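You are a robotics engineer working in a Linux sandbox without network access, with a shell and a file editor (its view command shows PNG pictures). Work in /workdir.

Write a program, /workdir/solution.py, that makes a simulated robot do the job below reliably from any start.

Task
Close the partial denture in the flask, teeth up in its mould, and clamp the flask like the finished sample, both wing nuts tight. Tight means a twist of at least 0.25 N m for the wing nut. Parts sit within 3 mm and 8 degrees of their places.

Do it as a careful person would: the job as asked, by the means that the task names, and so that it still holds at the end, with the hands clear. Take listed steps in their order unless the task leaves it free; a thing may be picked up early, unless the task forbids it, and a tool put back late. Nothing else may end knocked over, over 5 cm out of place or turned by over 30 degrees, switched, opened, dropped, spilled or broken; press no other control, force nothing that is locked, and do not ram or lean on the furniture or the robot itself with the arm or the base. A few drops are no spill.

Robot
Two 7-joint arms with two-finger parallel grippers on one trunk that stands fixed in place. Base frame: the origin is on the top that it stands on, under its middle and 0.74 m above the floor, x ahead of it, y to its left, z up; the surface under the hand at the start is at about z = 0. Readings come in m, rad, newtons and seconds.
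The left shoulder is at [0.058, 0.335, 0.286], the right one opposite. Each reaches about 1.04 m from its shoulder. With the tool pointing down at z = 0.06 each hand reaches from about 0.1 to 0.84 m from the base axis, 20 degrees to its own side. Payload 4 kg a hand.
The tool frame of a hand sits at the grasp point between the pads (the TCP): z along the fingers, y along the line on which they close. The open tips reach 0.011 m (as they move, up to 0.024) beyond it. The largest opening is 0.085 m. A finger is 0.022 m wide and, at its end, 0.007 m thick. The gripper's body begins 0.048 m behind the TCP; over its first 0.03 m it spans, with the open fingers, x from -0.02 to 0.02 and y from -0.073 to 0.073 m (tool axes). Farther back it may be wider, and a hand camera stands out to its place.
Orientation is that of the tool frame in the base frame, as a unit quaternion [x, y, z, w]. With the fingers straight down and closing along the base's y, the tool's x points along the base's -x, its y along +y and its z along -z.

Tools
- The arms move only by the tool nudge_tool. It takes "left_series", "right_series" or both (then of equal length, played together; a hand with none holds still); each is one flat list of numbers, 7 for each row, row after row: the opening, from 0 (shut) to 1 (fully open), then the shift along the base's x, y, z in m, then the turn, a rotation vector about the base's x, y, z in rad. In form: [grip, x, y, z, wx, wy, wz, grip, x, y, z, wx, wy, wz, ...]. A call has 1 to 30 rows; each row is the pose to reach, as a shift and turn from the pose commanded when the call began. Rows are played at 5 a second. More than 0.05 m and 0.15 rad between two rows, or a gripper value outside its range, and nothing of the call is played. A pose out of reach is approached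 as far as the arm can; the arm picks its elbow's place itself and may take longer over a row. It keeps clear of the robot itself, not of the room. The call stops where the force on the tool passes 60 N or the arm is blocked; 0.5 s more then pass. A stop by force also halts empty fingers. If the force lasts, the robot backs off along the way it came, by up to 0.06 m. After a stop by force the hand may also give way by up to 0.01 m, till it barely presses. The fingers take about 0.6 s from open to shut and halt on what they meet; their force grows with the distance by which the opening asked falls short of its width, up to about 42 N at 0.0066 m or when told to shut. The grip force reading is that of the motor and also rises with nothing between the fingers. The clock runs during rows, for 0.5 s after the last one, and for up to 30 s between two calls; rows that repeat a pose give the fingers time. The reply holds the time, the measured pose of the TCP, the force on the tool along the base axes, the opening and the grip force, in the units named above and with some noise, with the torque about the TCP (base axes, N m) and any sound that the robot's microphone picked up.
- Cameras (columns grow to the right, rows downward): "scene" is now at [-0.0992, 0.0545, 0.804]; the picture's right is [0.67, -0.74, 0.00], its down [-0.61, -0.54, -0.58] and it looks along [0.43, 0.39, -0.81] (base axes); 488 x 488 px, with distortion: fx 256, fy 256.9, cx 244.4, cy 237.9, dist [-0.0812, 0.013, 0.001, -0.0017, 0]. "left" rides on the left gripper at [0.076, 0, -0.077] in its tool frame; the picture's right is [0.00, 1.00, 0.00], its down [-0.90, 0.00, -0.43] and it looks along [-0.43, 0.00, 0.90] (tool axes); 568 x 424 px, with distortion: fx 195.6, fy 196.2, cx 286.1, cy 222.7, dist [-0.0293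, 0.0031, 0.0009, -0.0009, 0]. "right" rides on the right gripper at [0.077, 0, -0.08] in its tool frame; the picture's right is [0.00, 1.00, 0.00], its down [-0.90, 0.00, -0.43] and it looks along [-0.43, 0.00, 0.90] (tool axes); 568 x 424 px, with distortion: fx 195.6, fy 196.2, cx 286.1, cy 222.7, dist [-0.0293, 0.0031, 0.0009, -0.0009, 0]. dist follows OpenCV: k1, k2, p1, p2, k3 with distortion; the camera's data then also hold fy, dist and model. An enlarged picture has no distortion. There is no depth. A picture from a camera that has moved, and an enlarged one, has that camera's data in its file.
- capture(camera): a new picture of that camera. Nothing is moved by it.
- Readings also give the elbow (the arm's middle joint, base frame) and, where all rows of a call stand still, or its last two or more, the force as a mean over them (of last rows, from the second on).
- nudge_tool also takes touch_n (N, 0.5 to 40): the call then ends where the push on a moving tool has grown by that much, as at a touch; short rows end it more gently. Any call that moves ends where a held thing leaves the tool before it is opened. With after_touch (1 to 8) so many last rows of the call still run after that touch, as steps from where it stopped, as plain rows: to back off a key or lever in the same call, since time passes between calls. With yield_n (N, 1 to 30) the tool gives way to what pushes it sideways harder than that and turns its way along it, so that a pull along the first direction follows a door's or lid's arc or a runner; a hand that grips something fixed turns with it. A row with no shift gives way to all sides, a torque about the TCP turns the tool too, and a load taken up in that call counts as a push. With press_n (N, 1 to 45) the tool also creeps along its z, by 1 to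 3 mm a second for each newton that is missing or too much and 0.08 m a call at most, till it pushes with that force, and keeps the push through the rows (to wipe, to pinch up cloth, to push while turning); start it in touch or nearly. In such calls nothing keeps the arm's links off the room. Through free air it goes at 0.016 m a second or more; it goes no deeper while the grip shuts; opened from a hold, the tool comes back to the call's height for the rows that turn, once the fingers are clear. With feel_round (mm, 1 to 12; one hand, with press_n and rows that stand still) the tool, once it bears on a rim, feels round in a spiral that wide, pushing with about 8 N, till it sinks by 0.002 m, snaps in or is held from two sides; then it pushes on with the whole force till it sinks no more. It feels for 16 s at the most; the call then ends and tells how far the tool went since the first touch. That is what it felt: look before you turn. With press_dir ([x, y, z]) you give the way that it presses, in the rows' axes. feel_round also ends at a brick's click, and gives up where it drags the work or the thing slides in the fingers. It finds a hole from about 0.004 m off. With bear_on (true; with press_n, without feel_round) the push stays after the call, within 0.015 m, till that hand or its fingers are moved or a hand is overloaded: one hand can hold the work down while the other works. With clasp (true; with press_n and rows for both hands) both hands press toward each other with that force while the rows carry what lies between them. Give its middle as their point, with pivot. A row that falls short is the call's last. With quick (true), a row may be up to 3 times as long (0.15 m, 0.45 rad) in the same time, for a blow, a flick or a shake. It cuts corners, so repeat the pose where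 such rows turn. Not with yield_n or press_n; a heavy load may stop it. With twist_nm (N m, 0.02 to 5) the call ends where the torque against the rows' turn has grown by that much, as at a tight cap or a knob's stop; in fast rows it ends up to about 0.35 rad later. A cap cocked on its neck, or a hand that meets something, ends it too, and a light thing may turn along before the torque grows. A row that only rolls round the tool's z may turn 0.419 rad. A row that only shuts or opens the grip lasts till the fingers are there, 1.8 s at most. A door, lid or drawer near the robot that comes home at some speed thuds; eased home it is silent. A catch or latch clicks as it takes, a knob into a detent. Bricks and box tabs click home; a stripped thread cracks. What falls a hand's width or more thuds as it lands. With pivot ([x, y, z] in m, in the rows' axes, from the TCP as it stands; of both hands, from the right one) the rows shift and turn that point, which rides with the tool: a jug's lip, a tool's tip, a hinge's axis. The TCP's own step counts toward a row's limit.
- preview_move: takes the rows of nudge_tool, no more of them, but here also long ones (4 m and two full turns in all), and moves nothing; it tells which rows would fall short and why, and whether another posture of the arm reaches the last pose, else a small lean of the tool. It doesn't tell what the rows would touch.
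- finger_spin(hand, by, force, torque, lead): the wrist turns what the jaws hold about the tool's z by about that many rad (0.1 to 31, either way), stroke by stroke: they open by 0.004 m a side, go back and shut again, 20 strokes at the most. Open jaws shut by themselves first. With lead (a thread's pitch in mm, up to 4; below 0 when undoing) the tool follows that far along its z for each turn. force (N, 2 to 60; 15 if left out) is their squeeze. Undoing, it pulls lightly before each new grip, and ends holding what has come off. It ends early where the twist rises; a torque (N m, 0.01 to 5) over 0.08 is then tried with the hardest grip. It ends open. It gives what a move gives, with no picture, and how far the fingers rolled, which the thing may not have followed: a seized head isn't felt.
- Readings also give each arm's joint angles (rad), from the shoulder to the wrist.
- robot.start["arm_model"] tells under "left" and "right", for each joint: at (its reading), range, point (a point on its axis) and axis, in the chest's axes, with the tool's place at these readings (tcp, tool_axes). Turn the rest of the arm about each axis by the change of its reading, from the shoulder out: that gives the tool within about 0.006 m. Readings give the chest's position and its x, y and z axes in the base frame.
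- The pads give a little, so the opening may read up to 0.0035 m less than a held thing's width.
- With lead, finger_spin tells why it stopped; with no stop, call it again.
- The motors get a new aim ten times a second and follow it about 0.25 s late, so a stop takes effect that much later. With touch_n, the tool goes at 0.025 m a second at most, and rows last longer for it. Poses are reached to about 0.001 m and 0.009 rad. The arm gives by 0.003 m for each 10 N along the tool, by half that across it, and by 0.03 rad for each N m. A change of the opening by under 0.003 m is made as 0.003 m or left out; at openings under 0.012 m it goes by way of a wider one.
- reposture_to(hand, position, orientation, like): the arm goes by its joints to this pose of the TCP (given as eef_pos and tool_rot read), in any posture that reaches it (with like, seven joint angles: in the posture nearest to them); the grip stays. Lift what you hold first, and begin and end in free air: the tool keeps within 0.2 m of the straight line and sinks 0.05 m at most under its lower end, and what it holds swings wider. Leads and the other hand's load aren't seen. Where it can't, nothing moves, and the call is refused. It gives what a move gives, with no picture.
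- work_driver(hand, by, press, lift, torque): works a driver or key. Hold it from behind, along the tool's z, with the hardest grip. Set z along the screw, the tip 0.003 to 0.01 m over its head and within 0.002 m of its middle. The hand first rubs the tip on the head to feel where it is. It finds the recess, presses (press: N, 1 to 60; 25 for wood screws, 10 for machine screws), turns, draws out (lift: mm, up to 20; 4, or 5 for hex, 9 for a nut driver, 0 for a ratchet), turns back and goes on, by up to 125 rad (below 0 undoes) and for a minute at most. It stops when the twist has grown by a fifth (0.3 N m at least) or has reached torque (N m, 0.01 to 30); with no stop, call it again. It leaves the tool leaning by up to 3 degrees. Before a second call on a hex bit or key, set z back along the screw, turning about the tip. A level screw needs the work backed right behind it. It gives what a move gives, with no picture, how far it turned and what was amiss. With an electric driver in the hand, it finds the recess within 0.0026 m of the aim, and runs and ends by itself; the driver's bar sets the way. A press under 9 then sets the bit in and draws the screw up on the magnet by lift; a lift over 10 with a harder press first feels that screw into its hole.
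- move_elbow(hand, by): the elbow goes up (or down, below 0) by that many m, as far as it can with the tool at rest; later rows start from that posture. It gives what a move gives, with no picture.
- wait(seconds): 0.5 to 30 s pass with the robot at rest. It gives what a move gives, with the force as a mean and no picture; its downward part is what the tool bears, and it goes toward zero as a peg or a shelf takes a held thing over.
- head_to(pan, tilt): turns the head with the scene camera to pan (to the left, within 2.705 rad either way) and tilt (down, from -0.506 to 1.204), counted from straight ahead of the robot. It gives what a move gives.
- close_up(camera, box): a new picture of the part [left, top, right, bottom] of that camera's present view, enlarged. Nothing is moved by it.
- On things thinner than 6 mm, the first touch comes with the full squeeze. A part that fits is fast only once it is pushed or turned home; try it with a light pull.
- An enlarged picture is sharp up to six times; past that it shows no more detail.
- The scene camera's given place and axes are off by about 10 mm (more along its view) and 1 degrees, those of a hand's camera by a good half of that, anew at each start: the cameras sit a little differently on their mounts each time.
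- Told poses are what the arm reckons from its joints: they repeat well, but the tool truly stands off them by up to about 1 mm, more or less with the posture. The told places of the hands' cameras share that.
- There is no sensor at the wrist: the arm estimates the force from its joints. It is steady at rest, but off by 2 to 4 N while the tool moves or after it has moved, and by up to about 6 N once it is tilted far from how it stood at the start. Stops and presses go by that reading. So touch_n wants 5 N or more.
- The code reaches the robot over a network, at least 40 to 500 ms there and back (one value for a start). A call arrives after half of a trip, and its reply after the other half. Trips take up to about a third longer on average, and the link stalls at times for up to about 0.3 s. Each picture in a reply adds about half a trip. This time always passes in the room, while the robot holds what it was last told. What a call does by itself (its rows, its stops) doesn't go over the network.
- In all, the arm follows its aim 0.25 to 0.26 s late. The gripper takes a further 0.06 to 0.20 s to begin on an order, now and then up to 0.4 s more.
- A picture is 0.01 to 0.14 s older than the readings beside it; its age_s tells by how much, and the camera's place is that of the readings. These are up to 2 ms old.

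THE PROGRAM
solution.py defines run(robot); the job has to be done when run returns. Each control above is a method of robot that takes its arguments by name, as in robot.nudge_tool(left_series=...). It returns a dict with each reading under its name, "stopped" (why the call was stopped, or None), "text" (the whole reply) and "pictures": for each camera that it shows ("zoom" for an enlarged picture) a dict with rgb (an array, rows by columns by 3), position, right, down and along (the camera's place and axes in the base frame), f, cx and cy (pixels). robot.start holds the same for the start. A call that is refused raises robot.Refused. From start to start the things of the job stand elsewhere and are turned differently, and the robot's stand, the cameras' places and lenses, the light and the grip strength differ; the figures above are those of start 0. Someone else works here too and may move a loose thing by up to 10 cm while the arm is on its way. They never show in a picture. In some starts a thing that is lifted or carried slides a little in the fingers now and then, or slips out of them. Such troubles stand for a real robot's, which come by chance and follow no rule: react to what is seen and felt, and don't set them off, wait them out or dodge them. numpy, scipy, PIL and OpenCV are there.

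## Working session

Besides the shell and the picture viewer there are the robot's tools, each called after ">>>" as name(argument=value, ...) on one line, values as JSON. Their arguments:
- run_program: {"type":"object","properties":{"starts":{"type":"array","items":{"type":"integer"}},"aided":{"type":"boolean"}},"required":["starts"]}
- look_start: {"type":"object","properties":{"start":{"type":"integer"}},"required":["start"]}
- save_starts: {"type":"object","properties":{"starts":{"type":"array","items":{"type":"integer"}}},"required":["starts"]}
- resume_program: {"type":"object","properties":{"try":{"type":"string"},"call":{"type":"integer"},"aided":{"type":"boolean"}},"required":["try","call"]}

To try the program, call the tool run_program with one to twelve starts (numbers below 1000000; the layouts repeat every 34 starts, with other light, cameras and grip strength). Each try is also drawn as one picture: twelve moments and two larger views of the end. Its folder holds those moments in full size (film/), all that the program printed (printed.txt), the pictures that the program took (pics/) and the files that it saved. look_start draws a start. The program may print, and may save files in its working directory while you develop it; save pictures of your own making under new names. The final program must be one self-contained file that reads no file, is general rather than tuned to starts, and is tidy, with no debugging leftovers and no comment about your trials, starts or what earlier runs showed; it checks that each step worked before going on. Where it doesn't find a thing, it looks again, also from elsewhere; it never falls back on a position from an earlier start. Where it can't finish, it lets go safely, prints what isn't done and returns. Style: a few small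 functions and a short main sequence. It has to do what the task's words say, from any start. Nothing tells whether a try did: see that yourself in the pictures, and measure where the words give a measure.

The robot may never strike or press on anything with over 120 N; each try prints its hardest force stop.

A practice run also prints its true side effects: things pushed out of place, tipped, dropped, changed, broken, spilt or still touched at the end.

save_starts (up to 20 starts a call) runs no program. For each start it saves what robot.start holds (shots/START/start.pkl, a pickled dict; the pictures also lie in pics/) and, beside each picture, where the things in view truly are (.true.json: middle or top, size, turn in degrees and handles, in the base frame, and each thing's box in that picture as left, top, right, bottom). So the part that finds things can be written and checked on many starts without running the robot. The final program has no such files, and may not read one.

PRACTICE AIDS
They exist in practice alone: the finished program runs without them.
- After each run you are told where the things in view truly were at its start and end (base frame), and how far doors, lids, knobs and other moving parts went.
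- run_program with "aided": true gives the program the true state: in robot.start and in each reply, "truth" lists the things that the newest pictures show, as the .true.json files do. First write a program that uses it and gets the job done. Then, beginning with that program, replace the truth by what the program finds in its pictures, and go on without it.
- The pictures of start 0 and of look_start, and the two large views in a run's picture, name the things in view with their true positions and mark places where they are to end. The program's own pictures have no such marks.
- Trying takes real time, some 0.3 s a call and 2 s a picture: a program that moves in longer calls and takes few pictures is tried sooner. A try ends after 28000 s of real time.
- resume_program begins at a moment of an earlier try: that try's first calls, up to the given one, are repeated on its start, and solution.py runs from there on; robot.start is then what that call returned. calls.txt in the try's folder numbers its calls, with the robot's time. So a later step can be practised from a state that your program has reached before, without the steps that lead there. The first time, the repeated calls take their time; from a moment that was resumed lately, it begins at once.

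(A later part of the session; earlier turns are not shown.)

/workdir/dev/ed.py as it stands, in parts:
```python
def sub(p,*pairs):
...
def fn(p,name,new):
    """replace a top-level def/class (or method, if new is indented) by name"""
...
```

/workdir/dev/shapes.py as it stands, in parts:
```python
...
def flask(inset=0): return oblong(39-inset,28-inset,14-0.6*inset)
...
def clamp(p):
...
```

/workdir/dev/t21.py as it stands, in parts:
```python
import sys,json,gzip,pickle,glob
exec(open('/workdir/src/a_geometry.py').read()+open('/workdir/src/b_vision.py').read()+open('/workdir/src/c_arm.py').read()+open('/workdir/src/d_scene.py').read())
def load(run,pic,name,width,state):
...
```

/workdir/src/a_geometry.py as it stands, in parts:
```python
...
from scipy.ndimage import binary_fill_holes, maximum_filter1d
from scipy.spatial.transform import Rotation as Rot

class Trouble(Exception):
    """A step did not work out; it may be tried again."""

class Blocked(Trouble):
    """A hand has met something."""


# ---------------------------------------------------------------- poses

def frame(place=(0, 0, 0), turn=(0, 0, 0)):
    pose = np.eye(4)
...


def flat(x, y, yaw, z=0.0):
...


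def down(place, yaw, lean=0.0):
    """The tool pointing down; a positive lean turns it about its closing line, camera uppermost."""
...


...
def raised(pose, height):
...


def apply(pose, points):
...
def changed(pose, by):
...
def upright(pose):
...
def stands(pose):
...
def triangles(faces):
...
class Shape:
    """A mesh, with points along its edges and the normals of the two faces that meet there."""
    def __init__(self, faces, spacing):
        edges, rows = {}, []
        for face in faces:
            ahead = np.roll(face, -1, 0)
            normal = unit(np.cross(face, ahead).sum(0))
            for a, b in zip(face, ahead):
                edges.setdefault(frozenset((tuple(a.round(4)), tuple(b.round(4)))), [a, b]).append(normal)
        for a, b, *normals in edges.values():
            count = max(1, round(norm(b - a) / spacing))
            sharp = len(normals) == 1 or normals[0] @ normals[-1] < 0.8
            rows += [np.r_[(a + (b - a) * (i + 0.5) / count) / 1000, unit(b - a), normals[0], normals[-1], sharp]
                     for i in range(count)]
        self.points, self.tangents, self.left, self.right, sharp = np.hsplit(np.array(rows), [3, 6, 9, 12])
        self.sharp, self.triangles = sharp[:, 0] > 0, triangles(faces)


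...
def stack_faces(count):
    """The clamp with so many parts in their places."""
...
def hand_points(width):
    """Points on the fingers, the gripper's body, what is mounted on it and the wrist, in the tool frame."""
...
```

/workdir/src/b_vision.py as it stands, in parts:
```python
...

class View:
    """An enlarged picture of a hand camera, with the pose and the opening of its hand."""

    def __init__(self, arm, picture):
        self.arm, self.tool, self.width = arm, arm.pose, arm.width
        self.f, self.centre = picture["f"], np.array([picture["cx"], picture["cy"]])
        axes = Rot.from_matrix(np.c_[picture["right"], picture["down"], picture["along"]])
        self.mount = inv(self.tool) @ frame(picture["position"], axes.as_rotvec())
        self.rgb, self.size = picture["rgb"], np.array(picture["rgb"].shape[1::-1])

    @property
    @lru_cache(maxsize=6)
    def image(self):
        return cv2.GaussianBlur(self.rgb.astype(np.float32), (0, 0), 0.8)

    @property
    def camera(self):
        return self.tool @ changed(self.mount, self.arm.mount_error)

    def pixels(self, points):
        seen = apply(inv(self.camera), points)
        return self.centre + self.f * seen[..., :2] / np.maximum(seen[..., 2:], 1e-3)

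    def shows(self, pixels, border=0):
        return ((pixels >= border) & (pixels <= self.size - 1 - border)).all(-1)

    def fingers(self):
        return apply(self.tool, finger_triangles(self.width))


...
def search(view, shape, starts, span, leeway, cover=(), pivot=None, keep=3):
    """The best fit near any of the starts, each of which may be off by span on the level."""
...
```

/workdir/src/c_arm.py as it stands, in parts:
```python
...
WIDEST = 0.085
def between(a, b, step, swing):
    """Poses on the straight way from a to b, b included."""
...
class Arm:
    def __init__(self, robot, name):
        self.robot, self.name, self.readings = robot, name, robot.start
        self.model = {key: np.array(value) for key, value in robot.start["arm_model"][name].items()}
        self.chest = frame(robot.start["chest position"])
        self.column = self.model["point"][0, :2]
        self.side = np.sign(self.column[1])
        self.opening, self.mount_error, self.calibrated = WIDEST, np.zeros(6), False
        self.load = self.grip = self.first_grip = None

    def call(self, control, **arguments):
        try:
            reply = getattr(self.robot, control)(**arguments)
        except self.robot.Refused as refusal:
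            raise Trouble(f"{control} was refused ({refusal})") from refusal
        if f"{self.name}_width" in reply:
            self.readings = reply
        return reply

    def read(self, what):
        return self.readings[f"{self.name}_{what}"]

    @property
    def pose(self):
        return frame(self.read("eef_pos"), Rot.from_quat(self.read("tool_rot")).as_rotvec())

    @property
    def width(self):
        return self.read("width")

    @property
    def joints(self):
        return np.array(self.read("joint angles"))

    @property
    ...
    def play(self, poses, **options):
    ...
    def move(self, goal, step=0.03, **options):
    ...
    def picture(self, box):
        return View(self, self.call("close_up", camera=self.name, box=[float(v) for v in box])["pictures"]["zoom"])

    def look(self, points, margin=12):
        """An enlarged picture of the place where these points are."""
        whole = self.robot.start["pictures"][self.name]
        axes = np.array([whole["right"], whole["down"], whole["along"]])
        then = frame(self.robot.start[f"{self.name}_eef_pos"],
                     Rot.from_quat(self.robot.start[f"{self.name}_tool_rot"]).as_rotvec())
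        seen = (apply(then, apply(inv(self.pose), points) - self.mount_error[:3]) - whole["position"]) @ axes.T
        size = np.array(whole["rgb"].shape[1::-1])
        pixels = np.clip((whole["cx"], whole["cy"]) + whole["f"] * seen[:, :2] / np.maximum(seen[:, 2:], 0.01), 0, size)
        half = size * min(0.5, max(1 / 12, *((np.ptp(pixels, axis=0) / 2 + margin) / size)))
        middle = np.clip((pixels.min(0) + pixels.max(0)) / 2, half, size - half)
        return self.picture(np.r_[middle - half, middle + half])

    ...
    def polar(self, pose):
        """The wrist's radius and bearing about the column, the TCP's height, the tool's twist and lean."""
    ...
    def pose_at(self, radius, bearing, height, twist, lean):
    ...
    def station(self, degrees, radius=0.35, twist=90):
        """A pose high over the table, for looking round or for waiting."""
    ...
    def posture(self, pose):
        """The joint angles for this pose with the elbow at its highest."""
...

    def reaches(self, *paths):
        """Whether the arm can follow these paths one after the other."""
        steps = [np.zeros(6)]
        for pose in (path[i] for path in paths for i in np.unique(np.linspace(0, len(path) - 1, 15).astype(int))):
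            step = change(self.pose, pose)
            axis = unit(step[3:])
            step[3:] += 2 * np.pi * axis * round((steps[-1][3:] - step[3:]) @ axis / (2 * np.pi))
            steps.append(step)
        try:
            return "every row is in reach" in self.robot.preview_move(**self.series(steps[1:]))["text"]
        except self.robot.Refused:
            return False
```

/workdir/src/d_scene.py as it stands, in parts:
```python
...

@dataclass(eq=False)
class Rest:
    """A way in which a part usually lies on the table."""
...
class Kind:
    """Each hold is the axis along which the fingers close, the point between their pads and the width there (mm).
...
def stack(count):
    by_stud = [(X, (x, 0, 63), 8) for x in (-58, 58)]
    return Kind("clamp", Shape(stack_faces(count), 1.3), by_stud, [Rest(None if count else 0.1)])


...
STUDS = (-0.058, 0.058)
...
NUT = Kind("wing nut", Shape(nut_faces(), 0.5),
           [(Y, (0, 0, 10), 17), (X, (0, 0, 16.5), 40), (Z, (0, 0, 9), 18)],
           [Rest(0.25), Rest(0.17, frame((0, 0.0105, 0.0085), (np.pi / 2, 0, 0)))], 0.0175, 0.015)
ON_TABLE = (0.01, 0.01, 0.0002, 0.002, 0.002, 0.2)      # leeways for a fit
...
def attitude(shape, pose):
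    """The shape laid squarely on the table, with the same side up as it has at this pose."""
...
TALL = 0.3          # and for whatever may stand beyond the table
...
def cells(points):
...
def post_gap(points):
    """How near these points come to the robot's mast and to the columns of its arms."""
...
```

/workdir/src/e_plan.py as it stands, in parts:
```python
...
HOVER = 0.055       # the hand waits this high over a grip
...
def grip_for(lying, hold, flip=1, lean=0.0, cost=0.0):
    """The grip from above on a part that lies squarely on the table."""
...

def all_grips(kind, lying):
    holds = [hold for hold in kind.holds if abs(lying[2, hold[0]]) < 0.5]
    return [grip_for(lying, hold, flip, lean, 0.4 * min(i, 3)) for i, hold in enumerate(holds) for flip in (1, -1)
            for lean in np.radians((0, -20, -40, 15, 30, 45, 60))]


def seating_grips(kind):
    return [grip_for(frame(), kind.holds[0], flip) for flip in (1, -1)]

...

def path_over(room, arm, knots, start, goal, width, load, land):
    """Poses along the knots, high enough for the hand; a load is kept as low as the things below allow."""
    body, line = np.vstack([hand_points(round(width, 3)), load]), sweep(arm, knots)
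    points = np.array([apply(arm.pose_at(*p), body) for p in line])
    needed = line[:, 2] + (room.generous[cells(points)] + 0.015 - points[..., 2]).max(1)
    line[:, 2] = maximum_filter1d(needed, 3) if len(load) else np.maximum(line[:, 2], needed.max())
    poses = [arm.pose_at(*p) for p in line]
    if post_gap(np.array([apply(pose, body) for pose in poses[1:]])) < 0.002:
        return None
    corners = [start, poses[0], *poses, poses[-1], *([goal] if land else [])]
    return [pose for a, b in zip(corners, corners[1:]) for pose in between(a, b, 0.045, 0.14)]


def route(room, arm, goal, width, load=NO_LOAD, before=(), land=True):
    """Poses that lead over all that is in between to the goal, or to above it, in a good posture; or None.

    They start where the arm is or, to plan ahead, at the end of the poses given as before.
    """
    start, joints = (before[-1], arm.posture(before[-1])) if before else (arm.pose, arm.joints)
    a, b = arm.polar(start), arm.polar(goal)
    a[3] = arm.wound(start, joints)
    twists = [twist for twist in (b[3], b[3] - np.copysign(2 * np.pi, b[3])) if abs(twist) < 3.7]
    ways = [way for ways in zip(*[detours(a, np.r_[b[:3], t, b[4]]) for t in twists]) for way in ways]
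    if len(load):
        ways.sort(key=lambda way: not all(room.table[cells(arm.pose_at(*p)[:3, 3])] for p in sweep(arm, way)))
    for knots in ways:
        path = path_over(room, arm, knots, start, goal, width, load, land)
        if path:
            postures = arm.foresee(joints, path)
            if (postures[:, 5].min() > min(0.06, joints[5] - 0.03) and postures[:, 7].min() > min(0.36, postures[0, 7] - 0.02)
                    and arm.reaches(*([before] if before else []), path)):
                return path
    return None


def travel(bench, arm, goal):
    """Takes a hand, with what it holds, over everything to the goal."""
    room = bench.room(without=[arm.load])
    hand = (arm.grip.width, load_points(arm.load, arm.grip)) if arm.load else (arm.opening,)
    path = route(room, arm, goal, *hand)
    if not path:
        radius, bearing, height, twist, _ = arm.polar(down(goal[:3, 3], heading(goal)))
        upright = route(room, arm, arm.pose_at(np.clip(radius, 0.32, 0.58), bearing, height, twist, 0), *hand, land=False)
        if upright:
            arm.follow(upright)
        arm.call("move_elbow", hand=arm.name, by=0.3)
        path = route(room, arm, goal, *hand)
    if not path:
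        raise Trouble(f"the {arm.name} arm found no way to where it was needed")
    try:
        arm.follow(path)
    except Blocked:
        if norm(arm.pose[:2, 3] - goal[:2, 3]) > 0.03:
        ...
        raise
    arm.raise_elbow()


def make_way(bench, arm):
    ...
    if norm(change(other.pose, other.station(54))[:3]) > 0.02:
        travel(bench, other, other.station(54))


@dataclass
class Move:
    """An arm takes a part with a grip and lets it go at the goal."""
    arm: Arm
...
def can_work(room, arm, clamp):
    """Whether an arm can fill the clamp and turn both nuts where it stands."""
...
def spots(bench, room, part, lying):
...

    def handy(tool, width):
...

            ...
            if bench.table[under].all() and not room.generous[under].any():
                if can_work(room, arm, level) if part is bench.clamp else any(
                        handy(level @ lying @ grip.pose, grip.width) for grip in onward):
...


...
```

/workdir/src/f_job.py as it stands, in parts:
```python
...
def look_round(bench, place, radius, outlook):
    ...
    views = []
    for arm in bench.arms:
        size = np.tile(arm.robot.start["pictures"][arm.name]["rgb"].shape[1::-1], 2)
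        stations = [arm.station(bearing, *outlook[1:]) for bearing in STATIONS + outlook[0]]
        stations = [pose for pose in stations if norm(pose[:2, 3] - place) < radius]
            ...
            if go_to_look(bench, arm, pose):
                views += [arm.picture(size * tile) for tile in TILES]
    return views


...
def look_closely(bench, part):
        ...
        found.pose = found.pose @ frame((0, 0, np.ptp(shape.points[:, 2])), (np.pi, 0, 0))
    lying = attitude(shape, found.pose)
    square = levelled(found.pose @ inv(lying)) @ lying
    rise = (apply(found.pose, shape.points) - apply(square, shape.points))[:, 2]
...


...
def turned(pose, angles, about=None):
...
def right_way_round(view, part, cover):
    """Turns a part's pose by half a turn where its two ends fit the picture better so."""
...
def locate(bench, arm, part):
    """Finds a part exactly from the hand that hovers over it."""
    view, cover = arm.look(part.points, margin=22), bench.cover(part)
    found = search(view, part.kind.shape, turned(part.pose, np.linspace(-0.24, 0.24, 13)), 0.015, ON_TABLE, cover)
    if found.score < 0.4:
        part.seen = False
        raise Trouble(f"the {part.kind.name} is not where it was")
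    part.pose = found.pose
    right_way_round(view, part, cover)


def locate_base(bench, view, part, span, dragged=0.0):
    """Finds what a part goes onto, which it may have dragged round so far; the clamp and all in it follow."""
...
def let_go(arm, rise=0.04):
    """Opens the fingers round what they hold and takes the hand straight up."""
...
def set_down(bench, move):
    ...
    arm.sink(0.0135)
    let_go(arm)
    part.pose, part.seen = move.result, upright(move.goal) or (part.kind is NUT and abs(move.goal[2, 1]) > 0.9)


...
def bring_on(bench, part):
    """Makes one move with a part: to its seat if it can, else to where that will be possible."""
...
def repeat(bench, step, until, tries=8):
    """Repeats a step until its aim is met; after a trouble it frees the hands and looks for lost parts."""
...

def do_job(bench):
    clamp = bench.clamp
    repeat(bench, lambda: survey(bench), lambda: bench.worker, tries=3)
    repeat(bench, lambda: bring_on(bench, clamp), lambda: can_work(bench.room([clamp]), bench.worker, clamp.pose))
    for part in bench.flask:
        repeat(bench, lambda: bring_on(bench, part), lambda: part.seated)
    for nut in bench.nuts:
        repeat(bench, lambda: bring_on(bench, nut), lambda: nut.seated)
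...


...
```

```bash
cd /workdir && sed -n 219,304p runs/035_start43/log.txt | cut -c1-250 | awk '!s[substr($0,8,110)]++' | head -50; grep -n "MOVE clamp" -A9 runs/035_start54/log.txt | head -24 | cut -c1-200; grep -l "MOVE clamp" runs/*/log.txt
```

```text
 646.9 MOVE wing nut right setup w40 r0.33 tw5 lean-40 -> r0.50 tw-82 [603.1 -375.9 2.7 | 20.0 0.0 20.0] (real 820s, previews 58)
 653.0   at right [195.1 -306.0 78.3 | 22.4 40.0 179.8] [ 35.  39.  24. 129.  -9.  55.  19.] elbow 0.61
 653.0   o049 wing nut 0.59 [170.2 -314.5 8.4 | 111.4 0.0 90.0] err [ 2.  -0.6 -0.6] yaw 0 tilt 90
 661.5 PRINT Trouble: the fingers did not close on the wing nut
 664.5 STATE 431
 673.2   at right [265.6 -613.6 330.3 | -143.9 0.1 -179.7] [ 12.  14.  83.  98. -14.  80. -71.] elbow 0.69
 673.2 MOVE wing nut left setup w40 r0.64 tw90 lean-20 -> r0.62 tw58 [532.9 -285.1 2.7 | 80.0 0.0 20.0] (real 835s, previews 62)
 687.0   at left [191.3 -305.9 80.0 | 21.3 20.1 179.8] [ 83.  61.  36.  59. -53.  76. -66.] elbow 0.49
 687.0   o050 wing nut 0.25 [158.9 -310.5 8.5 | 130.6 0.0 90.0] err [-0.1  0.3 -0.5] yaw -5 tilt 90
 687.0 PRINT Trouble: the wing nut is not where it was
 693.4   at left [182.6 -210.5 210.3 | 51.6 0.0 -179.7] [ 104.   46.   56.   72.  -37.   81. -102.] elbow 0.57
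 703.0   at left [190.1 -264.8 210.0 | -36.5 0.1 -179.9] [ 56.  58. -63.  54.  49.  90. -66.] elbow 0.51
 703.0     preview: left hand would fall short: row 2, 3, 14, 15 (row 2: the arm would meet the other arm; short by 0.025 m and 0.0 rad; no clear posture reaches the last pose from here; it does with the tool turned by [-0.436, 0.297, 0.0] rad about 
 703.0     preview: left hand would fall short: row 2, 14, 15 (row 2: the arm would meet the other arm; short by 0.025 m and 0.0 rad; no clear posture reaches the last pose from here; it does with the tool turned by [-0.436, 0.297, 0.0] rad about the
 703.0     preview: left hand would fall short: row 2, 3, 15 (row 2: the arm would meet the other arm; short by 0.025 m and 0.0 rad; no clear posture reaches the last pose from here; it does with the tool turned by [-0.297, -0.436, 0.0] rad about the
 703.0     preview: left hand would fall short: row 2, 15 (row 2: the arm would meet the other arm; short by 0.025 m and 0.0 rad; no clear posture reaches the last pose from here; it does with the tool turned by [-0.297, -0.436, 0.0] rad about the ba
 705.3     reply move_elbow ['left hand out of reach, approached as far as the arm can: row 1']
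 705.3     preview: left hand would fall short: row 2, 3 (row 2: the arm would meet the other arm; short by 0.025 m and 0.0 rad; another posture of the arm reaches the last pose)
 707.6 ANY2 wing nut 2 533 0.92 [158.3 -311.8 9.0 | 138.5 15.9 100.5] err [-1.5 -0.4 -1.9] yaw 2 tilt 90 (real 868s)
 707.6 STATE 461
 707.6     preview: left hand would fall short: row 10 (row 10: the arm would meet the robot's body; short by 0.007 m and 0.017 rad; no clear posture reaches the last pose from here; it does with the tool turned by [-0.192, 0.192, 0.017] rad about th
 707.6     preview: left hand would fall short: row 11 (row 11: the arm would meet the robot's body; short by 0.007 m and 0.017 rad; no clear posture reaches the last pose from here; it does with the tool turned by [-0.192, 0.192, 0.017] rad about th
 707.6     preview: left hand would fall short: row 15 (row 15: the arm would meet the robot's body; short by 0.007 m and 0.017 rad; no clear posture reaches the last pose from here; it does with the tool turned by [-0.192, 0.192, 0.017] rad about th
 707.6     preview: left hand would fall short: row 2, 3, 13, 14, 15 (row 2: the arm would meet the other arm; short by 0.039 m and 0.0 rad; no clear posture reaches the last pose from here; it does with the tool turned by [-0.192, 0.192, 0.017] rad 
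 707.6     preview: left hand would fall short: row 13 (row 13: the arm would meet the robot's body; short by 0.007 m and 0.017 rad; no clear posture reaches the last pose from here; it does with the tool turned by [-0.192, 0.192, 0.017] rad about th
 707.6     preview: left hand would fall short: row 2 (row 2: the arm would meet the other arm; short by 0.025 m and 0.0 rad; another posture of the arm reaches the last pose)
 726.5 PRINT Trouble: the left arm found no way to where it was needed
 731.0 STATE 492
 731.0     preview: left hand would fall short: row 11 (row 11: the arm would meet the robot's body; short by 0.006 m and 0.017 rad; no clear posture reaches the last pose from here; it does with the tool turned by [-0.192, 0.192, 0.017] rad about th
 731.0     preview: left hand would fall short: row 12 (row 12: the arm would meet the robot's body; short by 0.006 m and 0.017 rad; no clear posture reaches the last pose from here; it does with the tool turned by [-0.192, 0.192, 0.017] rad about th
 731.0     preview: left hand would fall short: row 15 (row 15: the arm would meet the robot's body; short by 0.006 m and 0.017 rad; no clear posture reaches the last pose from here; it does with the tool turned by [-0.192, 0.192, 0.017] rad about th
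 731.0     preview: left hand would fall short: row 2, 13, 14, 15 (row 2: the arm would meet the other arm; short by 0.045 m and 0.0 rad; no clear posture reaches the last pose from here; it does with the tool turned by [-0.192, 0.192, 0.017] rad abo
 731.0     preview: left hand would fall short: row 14 (row 14: the arm would meet the robot's body; short by 0.006 m and 0.017 rad; no clear posture reaches the last pose from here; it does with the tool turned by [-0.192, 0.192, 0.017] rad about th
 731.0     preview: left hand would fall short: row 2, 3 (row 2: the arm would meet the other arm; short by 0.026 m and 0.0 rad; another posture of the arm reaches the last pose)
 731.0     preview: left hand would fall short: row 2 (row 2: the arm would meet the other arm; short by 0.026 m and 0.0 rad; another posture of the arm reaches the last pose)
 731.0     preview: left hand would fall short: row 2, 3 (row 2: the arm would meet the other arm; short by 0.032 m and 0.035 rad; another posture of the arm reaches the last pose)
 736.8     reply nudge_tool ['left hand out of reach, approached as far as the arm can: row 2 (row 2: the arm would meet the other arm; short by 0.026 m and 0.0 rad)']
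 740.1     reply nudge_tool ["left hand out of reach, approached as far as the arm can: row 13 (row 13: the arm would meet the robot's body; short by 0.005 m and 0.017 rad)"]
 742.2 PRINT Trouble: the left hand was held up on its way
 742.2 STATE 509
 744.8 STATE 510
 747.4 STATE 511
 750.0 STATE 512
 752.6 PRINT Stopped, as the left arm found no way to where it was needed. Not done: the wing nut is not in its place
28: 141.3 MOVE clamp left relay w8 r0.51 tw103 lean-20 -> r0.47 tw-93 [289.7 -164.2 0.0 | -80.0 0.0 0.0] (real 239s, previews 15)
29- 152.8   at left [61.4 -208.7 136.8 | 23.9 20.1 -180.0] [ 83.  37.   8.  90. -31.  52. -82.] elbow 0.62
30- 152.8   o001 clamp 0.54 [30.8 -159.7 -0.2 | 114.3 0.1 -0.1] err [-0.3  0.4 -0.2] yaw 0 tilt 0
31- 161.6   picked w 0.0077
32- 176.4 PRINT Trouble: the left hand was held up on its way
33- 182.2 PRINT Trouble: the left hand was held up on its way
34- 187.8   at left [272.4 -109.5 96.9 | -170.5 20.0 179.5] [ 67.  39. -15.  99.  39.  50.  64.] elbow 0.61
35- 189.3   sank 3.3 of 13.5 True [1.6, 1.3, -3.5]
36- 192.3 STATE 117
37- 206.0   at left [265.4 612.3 330.0 | 144.1 -0.1 -180.0] [ -1.   8.  62.  98.  -7.  79. -80.] elbow 0.7
runs/029_start3/log.txt
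runs/030_start20/log.txt
runs/034_start13/log.txt
runs/034_start23/log.txt
runs/034_start27/log.txt
runs/034_start30/log.txt
runs/034_start54/log.txt
runs/034_start8/log.txt
runs/035_start13/log.txt
runs/035_start23/log.txt
runs/035_start27/log.txt
runs/035_start31/log.txt
runs/035_start54/log.txt
```

```bash
cd /workdir && for f in $(grep -l "MOVE clamp" runs/*/log.txt); do echo == $f; grep -A9 "MOVE clamp" $f | grep -v "STATE\|  at \|preview:" | head -7 | cut -c1-150; grep -m1 " clamp 0\.[0-9]* " <(sed -n '/MOVE lower.*seat/,$p' $f) | cut -c1-150; done 2>&1 | grep -v "ower\|lead" | cut -c1-135
```

```text
== runs/029_start3/log.txt
  44.5 MOVE clamp left relay w8 r0.32 tw65 lean-0 -> r0.29 tw-5 [354.0 389.6 0.0 | 85.3 0.0 0.0] (real 103s, previews 8)
  72.9   o001 clamp 0.58 [316.4 402.0 0.2 | 164.4 -0.1 0.0] err [-1.5 -1.1  0.2] yaw 179 tilt 0
  79.7   picked w 0.0076
  85.8   sank 10.6 of 13.5 True [-2.8, 0.2, -7.9]
  93.5   o002 ask half 0.68 [367.1 529.9 0.6 | -92.5 -0.1 0.0] err [-0.9 -1.   0.6] yaw -1 tilt 0
 103.9   o003 clamp 0.66 [352.3 386.2 0.0 | 87.6 0.1 0.1] err [-0.6 -0.7 -0. ] yaw 181 tilt 0
== runs/030_start20/log.txt
 119.0 MOVE clamp left relay w8 r0.52 tw-77 lean15 -> r0.45 tw97 [277.0 -131.5 0.0 | -68.4 0.0 0.0] (real 151s, previews 22)
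 133.6   o001 clamp 0.41 [33.1 -160.2 -0.2 | 115.1 0.0 0.2] err [ 2.3 -0.1 -0.3] yaw 1 tilt 0
 143.0   picked w 0.0077
 153.4   sank 12.0 of 13.5 True [-0.1, 1.8, -7.0]
 241.9   o004 clamp 0.66 [276.0 -131.7 -0.3 | -73.4 0.1 0.2] err [ 1.9  0.2 -0.4] yaw 1 tilt 0
== runs/034_start13/log.txt
  69.0 MOVE clamp right relay w8 r0.29 tw-23 lean-20 -> r0.42 tw-102 [458.3 -403.6 0.0 | 140.0 0.0 0.0] (real 241s, previews 12)
  99.8   o001 clamp 0.61 [190.4 -440.1 -0.3 | -149.1 0.1 0.3] err [-0.9 -2.  -0.4] yaw -0 tilt 0
 108.1   picked w 0.0076
 115.2   sank 10.9 of 13.5 True [-1.7, -0.5, -8.9]
 126.0   o002 ask half 0.82 [344.4 -321.8 0.1 | -160.3 0.0 -0.0] err [ 0.4 -1.8  0.1] yaw -0 tilt 0
 137.8   o003 clamp 0.77 [463.5 -399.8 -0.4 | 134.1 -0.1 -0.1] err [-0.5 -2.  -0.4] yaw 0 tilt 0
== runs/034_start23/log.txt
  88.0 MOVE clamp left relay w8 r0.44 tw51 lean-0 -> r0.55 tw-46 [244.8 -145.3 0.0 | 160.0 0.0 0.0] (real 222s, previews 13)
  96.0   o001 clamp 0.62 [118.9 -156.0 -0.3 | -114.0 0.0 0.0] err [-1.2  0.  -0.4] yaw 180 tilt 0
 103.8   picked w 0.0077
 109.4   sank 11.8 of 13.5 False [0.7, -0.8, -3.5]
 117.7   o002 ask half 0.82 [118.5 77.4 0.0 | -173.5 -0.0 -0.0] err [-0.5  0.4  0. ] yaw -0 tilt 0
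 129.1   o003 clamp 0.78 [244.4 -146.8 -0.3 | 159.2 -0.1 0.0] err [-1.5  0.1 -0.3] yaw 180 tilt 0
== runs/034_start27/log.txt
 127.1 MOVE clamp left relay w8 r0.50 tw87 lean-0 -> r0.44 tw-36 [232.1 -112.7 0.0 | -20.0 0.0 0.0] (real 262s, previews 13)
 137.4   o001 clamp 0.63 [159.0 -101.3 -0.3 | 96.2 -0.0 -0.1] err [-0.   0.6 -0.3] yaw 180 tilt 0
 147.9   picked w 0.0075
 157.0   sank 11.4 of 13.5 True [-0.8, 0.7, -6.5]
 238.3   o004 clamp 0.81 [230.8 -113.9 -0.2 | -20.7 0.1 0.1] err [-0.1  0.  -0.3] yaw 180 tilt 0
== runs/034_start30/log.txt
 114.6 MOVE clamp left relay w8 r0.50 tw-9 lean-0 -> r0.30 tw-6 [349.4 250.9 0.0 | -100.0 0.0 0.0] (real 287s, previews 15)
 124.1   o001 clamp 0.65 [155.5 -153.8 -0.0 | -172.5 -0.0 0.1] err [-1.5  0.3 -0.1] yaw 180 tilt 0
 132.4   picked w 0.0076
 141.5   sank 10.6 of 13.5 True [-0.6, 0.6, -6.6]
 216.4   o004 clamp 0.85 [350.7 252.4 -0.1 | -98.9 0.2 0.1] err [-1.4  0.3 -0.1] yaw 180 tilt 0
== runs/034_start54/log.txt
 140.6 MOVE clamp left relay w8 r0.51 tw100 lean-20 -> r0.47 tw-93 [289.7 -164.2 0.0 | -80.0 0.0 0.0] (real 313s, previews 15)
 155.9   o001 clamp 0.39 [33.0 -159.1 -0.1 | 116.1 0.0 0.0] err [ 2.1  0.9 -0.1] yaw 2 tilt 0
 155.9 PRINT Trouble: the clamp is not where it was
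 184.1 IDENT 12 views
 184.1     clamp [33.5 -158.1 0.0 | 111.6 0.0 0.0] err [ 2.5  1.9 -0.1] yaw -2 tilt 0
--
 200.2 MOVE clamp left relay w8 r0.50 tw-85 lean30 -> r0.47 tw93 [289.7 -164.2 0.0 | -80.0 0.0 0.0] (real 389s, previews 36)
== runs/034_start8/log.txt
 103.0 MOVE clamp right relay w8 r0.27 tw-63 lean-20 -> r0.42 tw-35 [315.8 -486.8 0.0 | 20.0 0.0 0.0] (real 271s, previews 28)
 109.9   o001 clamp 0.60 [227.3 -393.4 -0.1 | -17.4 -0.1 -0.1] err [ 1.3 -1.2 -0.2] yaw -0 tilt 0
 116.3   picked w 0.0076
 121.5   sank 10.3 of 13.5 True [-1.5, -0.2, -9.1]
 239.5   o005 clamp 0.77 [318.8 -491.9 0.0 | 25.6 0.0 0.0] err [-0.1  0.1 -0. ] yaw -0 tilt 0
== runs/035_start13/log.txt
  69.0 MOVE clamp right relay w8 r0.27 tw1 lean-20 -> r0.43 tw-60 [488.2 -431.1 0.0 | 0.0 0.0 0.0] (real 195s, previews 12)
 104.1   o001 clamp 0.57 [190.5 -440.0 -0.4 | 31.0 0.1 -0.3] err [-0.5 -1.8 -0.4] yaw 180 tilt 0
 113.2   picked w 0.0076
 118.7   sank 10.7 of 13.5 True [-1.9, -0.6, -7.8]
 126.7   o002 ask half 0.82 [344.7 -321.7 -0.2 | -160.3 0.1 -0.0] err [ 0.7 -1.7 -0.2] yaw -0 tilt 0
 139.9   o004 clamp 0.76 [488.5 -428.4 -0.3 | 2.6 0.0 0.1] err [-0.5 -1.4 -0.4] yaw 181 tilt 0
== runs/035_start23/log.txt
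  86.5 MOVE clamp left relay w8 r0.44 tw54 lean-0 -> r0.55 tw-46 [244.8 -145.3 0.0 | -20.0 0.0 0.0] (real 137s, previews 26)
  98.2   o001 clamp 0.60 [118.8 -156.2 -0.2 | 65.9 0.0 -0.1] err [-1.2 -0.2 -0.2] yaw -0 tilt 0
 107.0   picked w 0.0077
 112.8   sank 11.3 of 13.5 False [-0.5, -0.7, -3.7]
 121.4   o002 ask half 0.82 [118.2 77.2 0.1 | -173.5 0.0 0.0] err [-0.8  0.2  0.1] yaw -0 tilt 0
 133.9   o004 clamp 0.78 [243.9 -148.5 -0.2 | -18.9 0.1 -0.0] err [-2.  -0.5 -0.3] yaw 0 tilt 0
== runs/035_start27/log.txt
 129.7 MOVE clamp left relay w8 r0.50 tw84 lean-0 -> r0.44 tw-36 [232.1 -112.7 0.0 | -20.0 0.0 0.0] (real 225s, previews 13)
 140.0   o001 clamp 0.63 [159.3 -101.6 -0.3 | 96.4 -0.0 -0.0] err [ 0.2  0.4 -0.4] yaw 180 tilt 0
 151.1   picked w 0.0075
 159.6   sank 11.4 of 13.5 False [-2.9, 1.5, -3.9]
 246.7   o005 clamp 0.77 [230.1 -112.0 -0.3 | -19.0 0.1 0.1] err [ 0.2 -0.1 -0.3] yaw 180 tilt 0
== runs/035_start31/log.txt
 136.1 MOVE clamp left relay w8 r0.34 tw-17 lean-20 -> r0.42 tw-61 [225.0 737.9 0.0 | 80.0 0.0 0.0] (real 236s, previews 14)
 144.3   o001 clamp 0.55 [262.1 502.3 -0.3 | 94.0 0.0 -0.1] err [ 3.  -0.6 -0.3] yaw 0 tilt 0
 155.5   picked w 0.0077
 161.3   sank 7.4 of 13.5 True [-1.2, -1.2, -6.5]
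 169.1   o002 ask half 0.69 [379.8 480.9 0.3 | 145.0 -0.0 0.0] err [ 1.8 -1.1  0.3] yaw 0 tilt 0
 188.1   o004 clamp 0.31 [212.6 736.9 0.1 | 84.6 -0.1 0.0] err [ 1.6 -2.1  0.1] yaw -5 tilt 0
== runs/035_start54/log.txt
 141.3 MOVE clamp left relay w8 r0.51 tw103 lean-20 -> r0.47 tw-93 [289.7 -164.2 0.0 | -80.0 0.0 0.0] (real 239s, previews 15)
 152.8   o001 clamp 0.54 [30.8 -159.7 -0.2 | 114.3 0.1 -0.1] err [-0.3  0.4 -0.2] yaw 0 tilt 0
 161.6   picked w 0.0077
 176.4 PRINT Trouble: the left hand was held up on its way
 182.2 PRINT Trouble: the left hand was held up on its way
 189.3   sank 3.3 of 13.5 True [1.6, 1.3, -3.5]
 299.8   o005 clamp 0.05 [302.5 -159.9 -0.0 | -77.7 -0.0 -0.0] err [  -6.5 -113.9   -6.1] yaw 189 tilt 12
```

```bash
cd /workdir && cat > /tmp/e1.py <<'E'
exec(open('dev/ed.py').read())
# --- the tool's pose of a view comes from the picture
sub('b_vision.py','''class View:
    """An enlarged picture of a hand camera, with the pose and the opening of its hand."""

    def __init__(self, arm, picture):
        self.arm, self.tool, self.width = arm, arm.pose, arm.width
        self.f, self.centre = picture["f"], np.array([picture["cx"], picture["cy"]])
        axes = Rot.from_matrix(np.c_[picture["right"], picture["down"], picture["along"]])
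        self.mount = inv(self.tool) @ frame(picture["position"], axes.as_rotvec())
''','''def told_camera(picture):
    return frame(picture["position"], Rot.from_matrix(np.c_[picture["right"], picture["down"], picture["along"]]).as_rotvec())


class View:
    """An enlarged picture of a hand camera, with the pose and the opening of its hand."""

    def __init__(self, arm, picture):
        self.arm, self.tool, self.width = arm, told_camera(picture) @ inv(arm.mount), arm.width
        self.f, self.centre = picture["f"], np.array([picture["cx"], picture["cy"]])
''',
'return self.tool @ changed(self.mount, self.arm.mount_error)','return self.tool @ changed(self.arm.mount, self.arm.mount_error)')
sub('c_arm.py','''        self.robot, self.name, self.readings = robot, name, robot.start
''','''        self.robot, self.name = robot, name
        self.note(robot.start)
        self.lens = robot.start["pictures"][name]
        self.size = np.array(self.lens["rgb"].shape[1::-1])
        self.mount, self.mount_error, self.calibrated = inv(self.pose) @ told_camera(self.lens), np.zeros(6), False
''','''        self.opening, self.mount_error, self.calibrated = WIDEST, np.zeros(6), False
''','''        self.opening = WIDEST
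''','''            self.readings = reply
        return reply
''','''            self.note(reply)
        return reply

    def note(self, readings):
        self.readings = readings
        self.pose = frame(self.read("eef_pos"), Rot.from_quat(self.read("tool_rot")).as_rotvec())
''','''    @property
    def pose(self):
        return frame(self.read("eef_pos"), Rot.from_quat(self.read("tool_rot")).as_rotvec())

''','','''        return View(self, self.call("close_up", camera=self.name, box=[float(v) for v in box])["pictures"]["zoom"])
''','''        view = View(self, self.call("close_up", camera=self.name, box=[float(v) for v in box])["pictures"]["zoom"])
        self.pose = view.tool       # which is newer than the last readings
        return view
''','''        whole = self.robot.start["pictures"][self.name]
        axes = np.array([whole["right"], whole["down"], whole["along"]])
        then = frame(self.robot.start[f"{self.name}_eef_pos"],
                     Rot.from_quat(self.robot.start[f"{self.name}_tool_rot"]).as_rotvec())
        seen = (apply(then, apply(inv(self.pose), points) - self.mount_error[:3]) - whole["position"]) @ axes.T
        size = np.array(whole["rgb"].shape[1::-1])
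        pixels = np.clip((whole["cx"], whole["cy"]) + whole["f"] * seen[:, :2] / np.maximum(seen[:, 2:], 0.01), 0, size)
''','''        seen, lens, size = apply(inv(self.pose @ changed(self.mount, self.mount_error)), points), self.lens, self.size
        pixels = np.clip((lens["cx"], lens["cy"]) + lens["f"] * seen[:, :2] / np.maximum(seen[:, 2:], 0.01), 0, size)
''','''    def reaches(self, *paths):''','''    def reposture(self, goal):
        self.call("reposture_to", hand=self.name, position=goal[:3, 3].tolist(),
                  orientation=Rot.from_matrix(goal[:3, :3]).as_quat().tolist(), like=self.posture(goal).tolist())

    def reaches(self, *paths):''')
sub('f_job.py','''        size = np.tile(arm.robot.start["pictures"][arm.name]["rgb"].shape[1::-1], 2)
''','','arm.picture(size * tile)','arm.picture(np.tile(arm.size, 2) * tile)')
# --- the clamp is held by its plate
sub('d_scene.py','''    by_stud = [(X, (x, 0, 63), 8) for x in (-58, 58)]
    return Kind("clamp", Shape(stack_faces(count), 1.3), by_stud, [Rest(None if count else 0.1)])''',
'''    holds = [(Y, (x, 0, 7), 80) for x in (-22, 22)] + [(X, (x, 0, 63), 8) for x in (-58, 58)]
    return Kind("clamp", Shape(stack_faces(count), 1.3), holds, [Rest(None if count else 0.1)])''','(X, (0, 0, 16.5), 40)','(X, (0, 0, 14.5), 40)')
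sub('a_geometry.py','from scipy.spatial.transform','from scipy.spatial import KDTree\nfrom scipy.spatial.transform',
'''        self.sharp, self.triangles = sharp[:, 0] > 0, triangles(faces)
''','''        self.sharp, self.triangles, self.tree = sharp[:, 0] > 0, triangles(faces), KDTree(self.points)
''','''class Blocked(Trouble):
    """A hand has met something."""
''','''class Blocked(Trouble):
    """A hand has met something."""


class NoWay(Trouble):
    """An arm cannot get to a place from where it is."""
''')
fn('e_plan.py','all_grips','''def all_grips(kind, lying):
    """The grips with which nothing but the fingers comes near the part."""
    holds = [hold for hold in kind.holds if abs(lying[2, hold[0]]) < 0.5]
    grips = [grip_for(lying, hold, flip, lean, 0.4 * min(i, 3)) for i, hold in enumerate(holds) for flip in (1, -1)
             for lean in np.radians((0, -20, -40, 15, 30, 45, 60))]
    return [grip for grip in grips for points in [hand_points(grip.opening)]
            if kind.shape.tree.query(apply(grip.pose, points[points[:, 2] < -0.025]))[0].min() > 0.007]
''')
fn('e_plan.py','can_work','''def can_work(room, arm, clamp, spare=0.0):
    """Whether an arm can fill the clamp and turn both nuts where it stands, with so much room to spare."""
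    radii, bearings = np.array([arm.polar(down(apply(clamp, (x, 0, 0)), 0))[:2] for x in STUDS]).T
    if not stands(clamp) or np.min([radii - 0.26, 0.63 - radii, radii * (1.3 + arm.side * bearings)]) < spare:
        return False
    tools = [arm.pose_at(r, b, 0.1, twist, 0) for r, b in zip(radii, bearings) for twist in np.linspace(-2.1, 2.1, 7)]
    tools += [clamp @ down((0, 0, 0.037), yaw) for yaw in (0, np.pi)]
    points = np.array([apply(tool, hand_points(0.06)) for tool in tools])
    return post_gap(points) > 0.02 + spare and (points[..., 2] > (room.wide if spare else room.narrow)[cells(points)]).all()
''')
sub('e_plan.py','if can_work(room, arm, level) if part','if can_work(room, arm, level, 0.015) if part',
'''def path_over(room, arm, knots, start, goal, width, load, land):
    """Poses along the knots, high enough for the hand; a load is kept as low as the things below allow."""''',
'''def path_over(room, arm, knots, start, goal, width, load, land, low):
    """Poses along the knots, high over all that is on the way, or as low as the things below allow."""''',
'''    line[:, 2] = maximum_filter1d(needed, 3) if len(load) else np.maximum(line[:, 2], needed.max())
''','''    lowest = 0 if len(load) else line[:, 2].min()
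    line[:, 2] = np.maximum(lowest, maximum_filter1d(needed, 3)) if low else np.maximum(line[:, 2], needed.max())
''','''    for knots in ways:
        path = path_over(room, arm, knots, start, goal, width, load, land)
''','''    for low, knots in product((True,) if len(load) else (False, True), ways):
        path = path_over(room, arm, knots, start, goal, width, load, land, low)
''','raise Trouble(f"the {arm.name} arm found no way','raise NoWay(f"the {arm.name} arm found no way',
'''        travel(bench, other, other.station(54))
''','''        try:
            travel(bench, other, other.station(54))
        except NoWay:
            other.play(between(other.pose, raised(other.pose, max(0, TALL - other.pose[2, 3])), 0.03, 1))
            other.reposture(other.station(54))
''')
sub('f_job.py','''    let_go(arm)
    part.pose, part.seen = move.result, upright(move.goal) or (part.kind is NUT and abs(move.goal[2, 1]) > 0.9)
''','''    let_go(arm, HOVER)
    part.pose, part.seen = move.result, upright(move.goal) or on_rim(part.kind, move.goal)
    if part is bench.clamp and part.seen:
        locate(bench, arm, part)
''','''    repeat(bench, lambda: bring_on(bench, clamp), lambda: can_work(bench.room([clamp]), bench.worker, clamp.pose))
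''','','''    clamp = bench.clamp
    repeat(bench, lambda: survey''','''    repeat(bench, lambda: survey''',
'''    for part in bench.flask:
        repeat(bench, lambda: bring_on(bench, part), lambda: part.seated)
''','''    for part in bench.flask:
        repeat(bench, lambda: bring_on(bench, bench.clamp if clamp_is_awkward(bench) else part), lambda: part.seated)
''','''def do_job(bench):''','''def clamp_is_awkward(bench):
    """Whether the clamp is still empty and stands where the working arm can't do its work."""
    room = bench.room(without=[bench.clamp, bench.flask[0]])
    return len(bench.stack) == 1 and not can_work(room, bench.worker, bench.clamp.pose)


def do_job(bench):''',
'''    found = search(view, part.kind.shape, turned(part.pose, np.linspace(-0.24, 0.24, 13)), 0.015, ON_TABLE, cover)
''','''    rolls = np.linspace(-0.3, 0.3, 5) if on_rim(part.kind, part.pose) else (0,)
    starts = [pose @ flat(0, 0, roll) for pose in turned(part.pose, np.linspace(-0.24, 0.24, 13)) for roll in rolls]
    found = search(view, part.kind.shape, starts, 0.015, ON_TABLE, cover)
''','''    part.pose = found.pose
    right_way_round(view, part, cover)


def locate_base''','''    part.pose = unrolled(part.kind, found.pose)
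    right_way_round(view, part, cover)


def locate_base''','''    lying = attitude(shape, found.pose)
''','''    found.pose = unrolled(part.kind, found.pose)
    lying = attitude(shape, found.pose)
''')
sub('d_scene.py','''@dataclass(eq=False)
class Part:''','''def on_rim(kind, pose):
    return kind is NUT and abs(pose[2, 1]) > 0.9


def unrolled(kind, pose):
    """A nut that lies on its rim may have rolled a little; it is taken as if its wings were level."""
    return pose @ flat(0, 0, -np.arctan(pose[2, 0] / pose[2, 1])) if on_rim(kind, pose) else pose


@dataclass(eq=False)
class Part:''')
E
python /tmp/e1.py && cat dev/t7.py dev/x_rep.py | head -70; cat dev/ed.py; cat build.sh
```

```text
# offline planning on the true layouts, without previews
exec(open('/workdir/dev/sv.py').read()); exec(open('/workdir/dev/truth.py').read())
for f in ('c_arm','d_scene','e_plan'): exec(open(f'/workdir/src/{f}.py').read())
import time,types
make_way=lambda *a:None; L=layouts(); Arm.reaches=lambda s,*p:True
def setup(k,robot=None):
    robot=robot or types.SimpleNamespace(start=pickle.load(open(f'/workdir/shots/{k}/start.pkl','rb'))); b=Bench(robot); fam=1 if k in(8,9,13,17) else 2 if k in (20,23,27,30) else 0
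    ref={0:5,1:9,2:20}[fam]; S=[t for t in L[k] if t['name']=='finished sample']; sh=np.zeros(3)
    if fam==0: t0=[t for t in L[k] if 'shirt' in t['name']]; sh=(S[0]['centre']-(.104,.52,.049)) if S else t0[0]['centre']-(.352,-.105,.031); sh[2]=0
    H,table=pickle.load(open(f'/workdir/dev/map{fam}.pkl','rb')); roll=lambda A:np.roll(A,tuple(np.round(sh[:2]/CELL).astype(int)),(0,1)); b.others,b.table=roll(H),roll(table); b.hazards=1-grown(b.table.astype(np.uint8),.09)
    for t in L[k]:
        n=SHORT.get(t['name'])
        if n:
            p=next(p for p in b.parts if n in p.kind.name and not p.seen); p.pose=flat(*t['centre'][:2],np.radians(t['yaw']))@p.kind.rests[n=='nut'].pose; p.seen=True
    t=S[0] if S else dict(centre=np.array((.104,.52,0))+sh,yaw=105); b.sample.pose=flat(*t['centre'][:2],np.radians(t['yaw'])); b.sample.seen=True
    return b
if __name__=='__main__':
  if sys.argv[1]=='maps':
    for fam,k in enumerate((0,13,20)):
        A=load(k); V=[]
        for h in ('left','right'):
            a=FakeArm(h); PV=[View(a.at(p),p) for p in A if p['tag'][0]=='finger' and p['hand']==h][:2]
            if PV: find_mount(a,PV); V+=[View(a.at(p),p) for p in A if p['tag'][0]=='station' and p['hand']==h]
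        H=carve(V); parts=[Part(k) for k in (stack(0),SAMPLE,LOWER,RING,LID,BAR,DENTURE,NUT,NUT)]; identify(V,H,parts,[]); table,O=obstacles(H,parts); pickle.dump((O,table),open(f'dev/map{fam}.pkl','wb'))
    sys.exit()
  for k in map(int,sys.argv[1:]):
    b=setup(k); t=time.time(); choose_worker(b); out=[]
    for p in b.parts:
        for i in range(4):
            if p.seated or (p is b.clamp and can_work(b.room([p]),b.worker,p.pose)): break
            try: m=next_move(b,p)
            except Trouble as e: out.append(p.kind.name[-4:]+' FAIL'); p.seated=True; p.pose=p.seat if p.base else p.pose; break
            if m.rest is None: p.pose=m.goal; p.seated=True
            else:
                if m.rest is p.rest: q=m.arm.polar(p.pose@m.grip.pose); out.append(f"{p.kind.name[-4:]}:{m.arm.name[0]} w{m.grip.width*1e3:.0f} l{np.degrees(q[4]):.0f} t{np.degrees(q[3]):.0f} d{norm(m.goal[:2,3]-p.pose[:2,3])*100:.0f}")
                p.pose,p.rest=m.result,m.rest
    print(k,b.worker.name[0],round(time.time()-t),'; '.join(out),flush=True)
def nominal(arm,pose,flip=False):
    x,y,z=apply(pose,(0,0,-HAND))-np.r_[arm.column,.286]; b=np.arctan2(y,x); r=np.hypot(x,y); d=np.hypot(r,z)
    q2=np.arctan2(r,z)-np.arccos((d*d+.4208**2-.3143**2)/(2*d*.4208)); q4=np.arccos((d*d-.4208**2-.3143**2)/(2*.4208*.3143))
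    fore=Rot.from_euler('ZY',[b,q2+q4]).as_matrix()
    a,q6,c=Rot.from_matrix(fore.T@(pose@HALF_TURN)[:3,:3]).as_euler('ZYZ')
    if flip: a,q6,c=wrap(a+np.pi),-q6,wrap(c+np.pi)
    return np.array([-arm.side*b,q2,0,q4,arm.side*a,q6,arm.side*c])
def run(robot):
    robot=Spy(robot); a=Arm(robot,'left'); R=np.radians
    def go(pose,flip=False):
        q=nominal(a,pose,flip); t=ST['t']; t0=time.time()
        try: r=a.call('reposture_to',hand=a.name,position=pose[:3,3].tolist(),orientation=Rot.from_matrix(pose[:3,:3]).as_quat().tolist(),like=q.tolist())
        except robot.Refused: return
        log(f"dt {ST['t']-t:.1f} real {time.time()-t0:.1f}",np.degrees(q).round(),np.degrees(a.read('joint angles')).round(),change(pose,a.pose)*1e3)
    go(a.pose_at(.45,R(30),.25,R(140),0))
    go(a.pose_at(.45,R(35),.25,R(140),0))
    go(a.pose_at(.45,R(35),.25,R(-140),0))
    go(a.pose_at(.35,R(-20),.2,R(0),0))
    go(a.pose_at(.35,R(-20),.2,R(0),R(80)),True)
    go(a.pose_at(.35,R(-20),.2,R(0),0))
    go(a.pose_at(.45,R(0),.2,R(90),R(80)))
    go(a.pose_at(.45,R(0),.2,R(90),R(-80)))
    go(a.pose_at(.5,R(-30),.25,R(0),0))
    go(a.pose_at(.5,R(130),.25,R(0),0))
    go(a.pose_at(.5,R(60),.25,R(0),0))
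    go(a.pose_at(.3,R(60),.06,R(0),0))
    go(a.pose_at(.3,R(62),.06,R(20),0))
def sub(p,*pairs):
    p='/workdir/src/'+p if '/' not in p else p
    s=open(p).read()
    for a,b in zip(pairs[::2],pairs[1::2]):
        assert s.count(a)==1,(p,a,s.count(a)); s=s.replace(a,b)
    open(p,'w').write(s)
def fn(p,name,new):
    """replace a top-level def/class (or method, if new is indented) by name"""
    import re
    p='/workdir/src/'+p if '/' not in p else p
    s=open(p).read(); ind=re.match(' *',new.lstrip('\n')).group() if new.strip() else ''
    m=re.search(r'^(?:%s@.*\n)*%s(?:def|class) %s\b.*\n(?:(?:%s .*)?\n)*'%(ind,ind,name,ind),s,re.M); assert m,name
    tail=m.group()[len(m.group().rstrip('\n')):]
    open(p,'w').write(s[:m.start()]+(new.strip('\n')+tail if new.strip() else '')+s[m.end():])
#!/bin/sh
cd /workdir; cat src/[a-z]_*.py > solution.py
if [ "$1" != final ]; then cat dev/tail.py $2 >> solution.py; fi
python -c "import ast;ast.parse(open('/workdir/solution.py').read())" && wc -l solution.py
```

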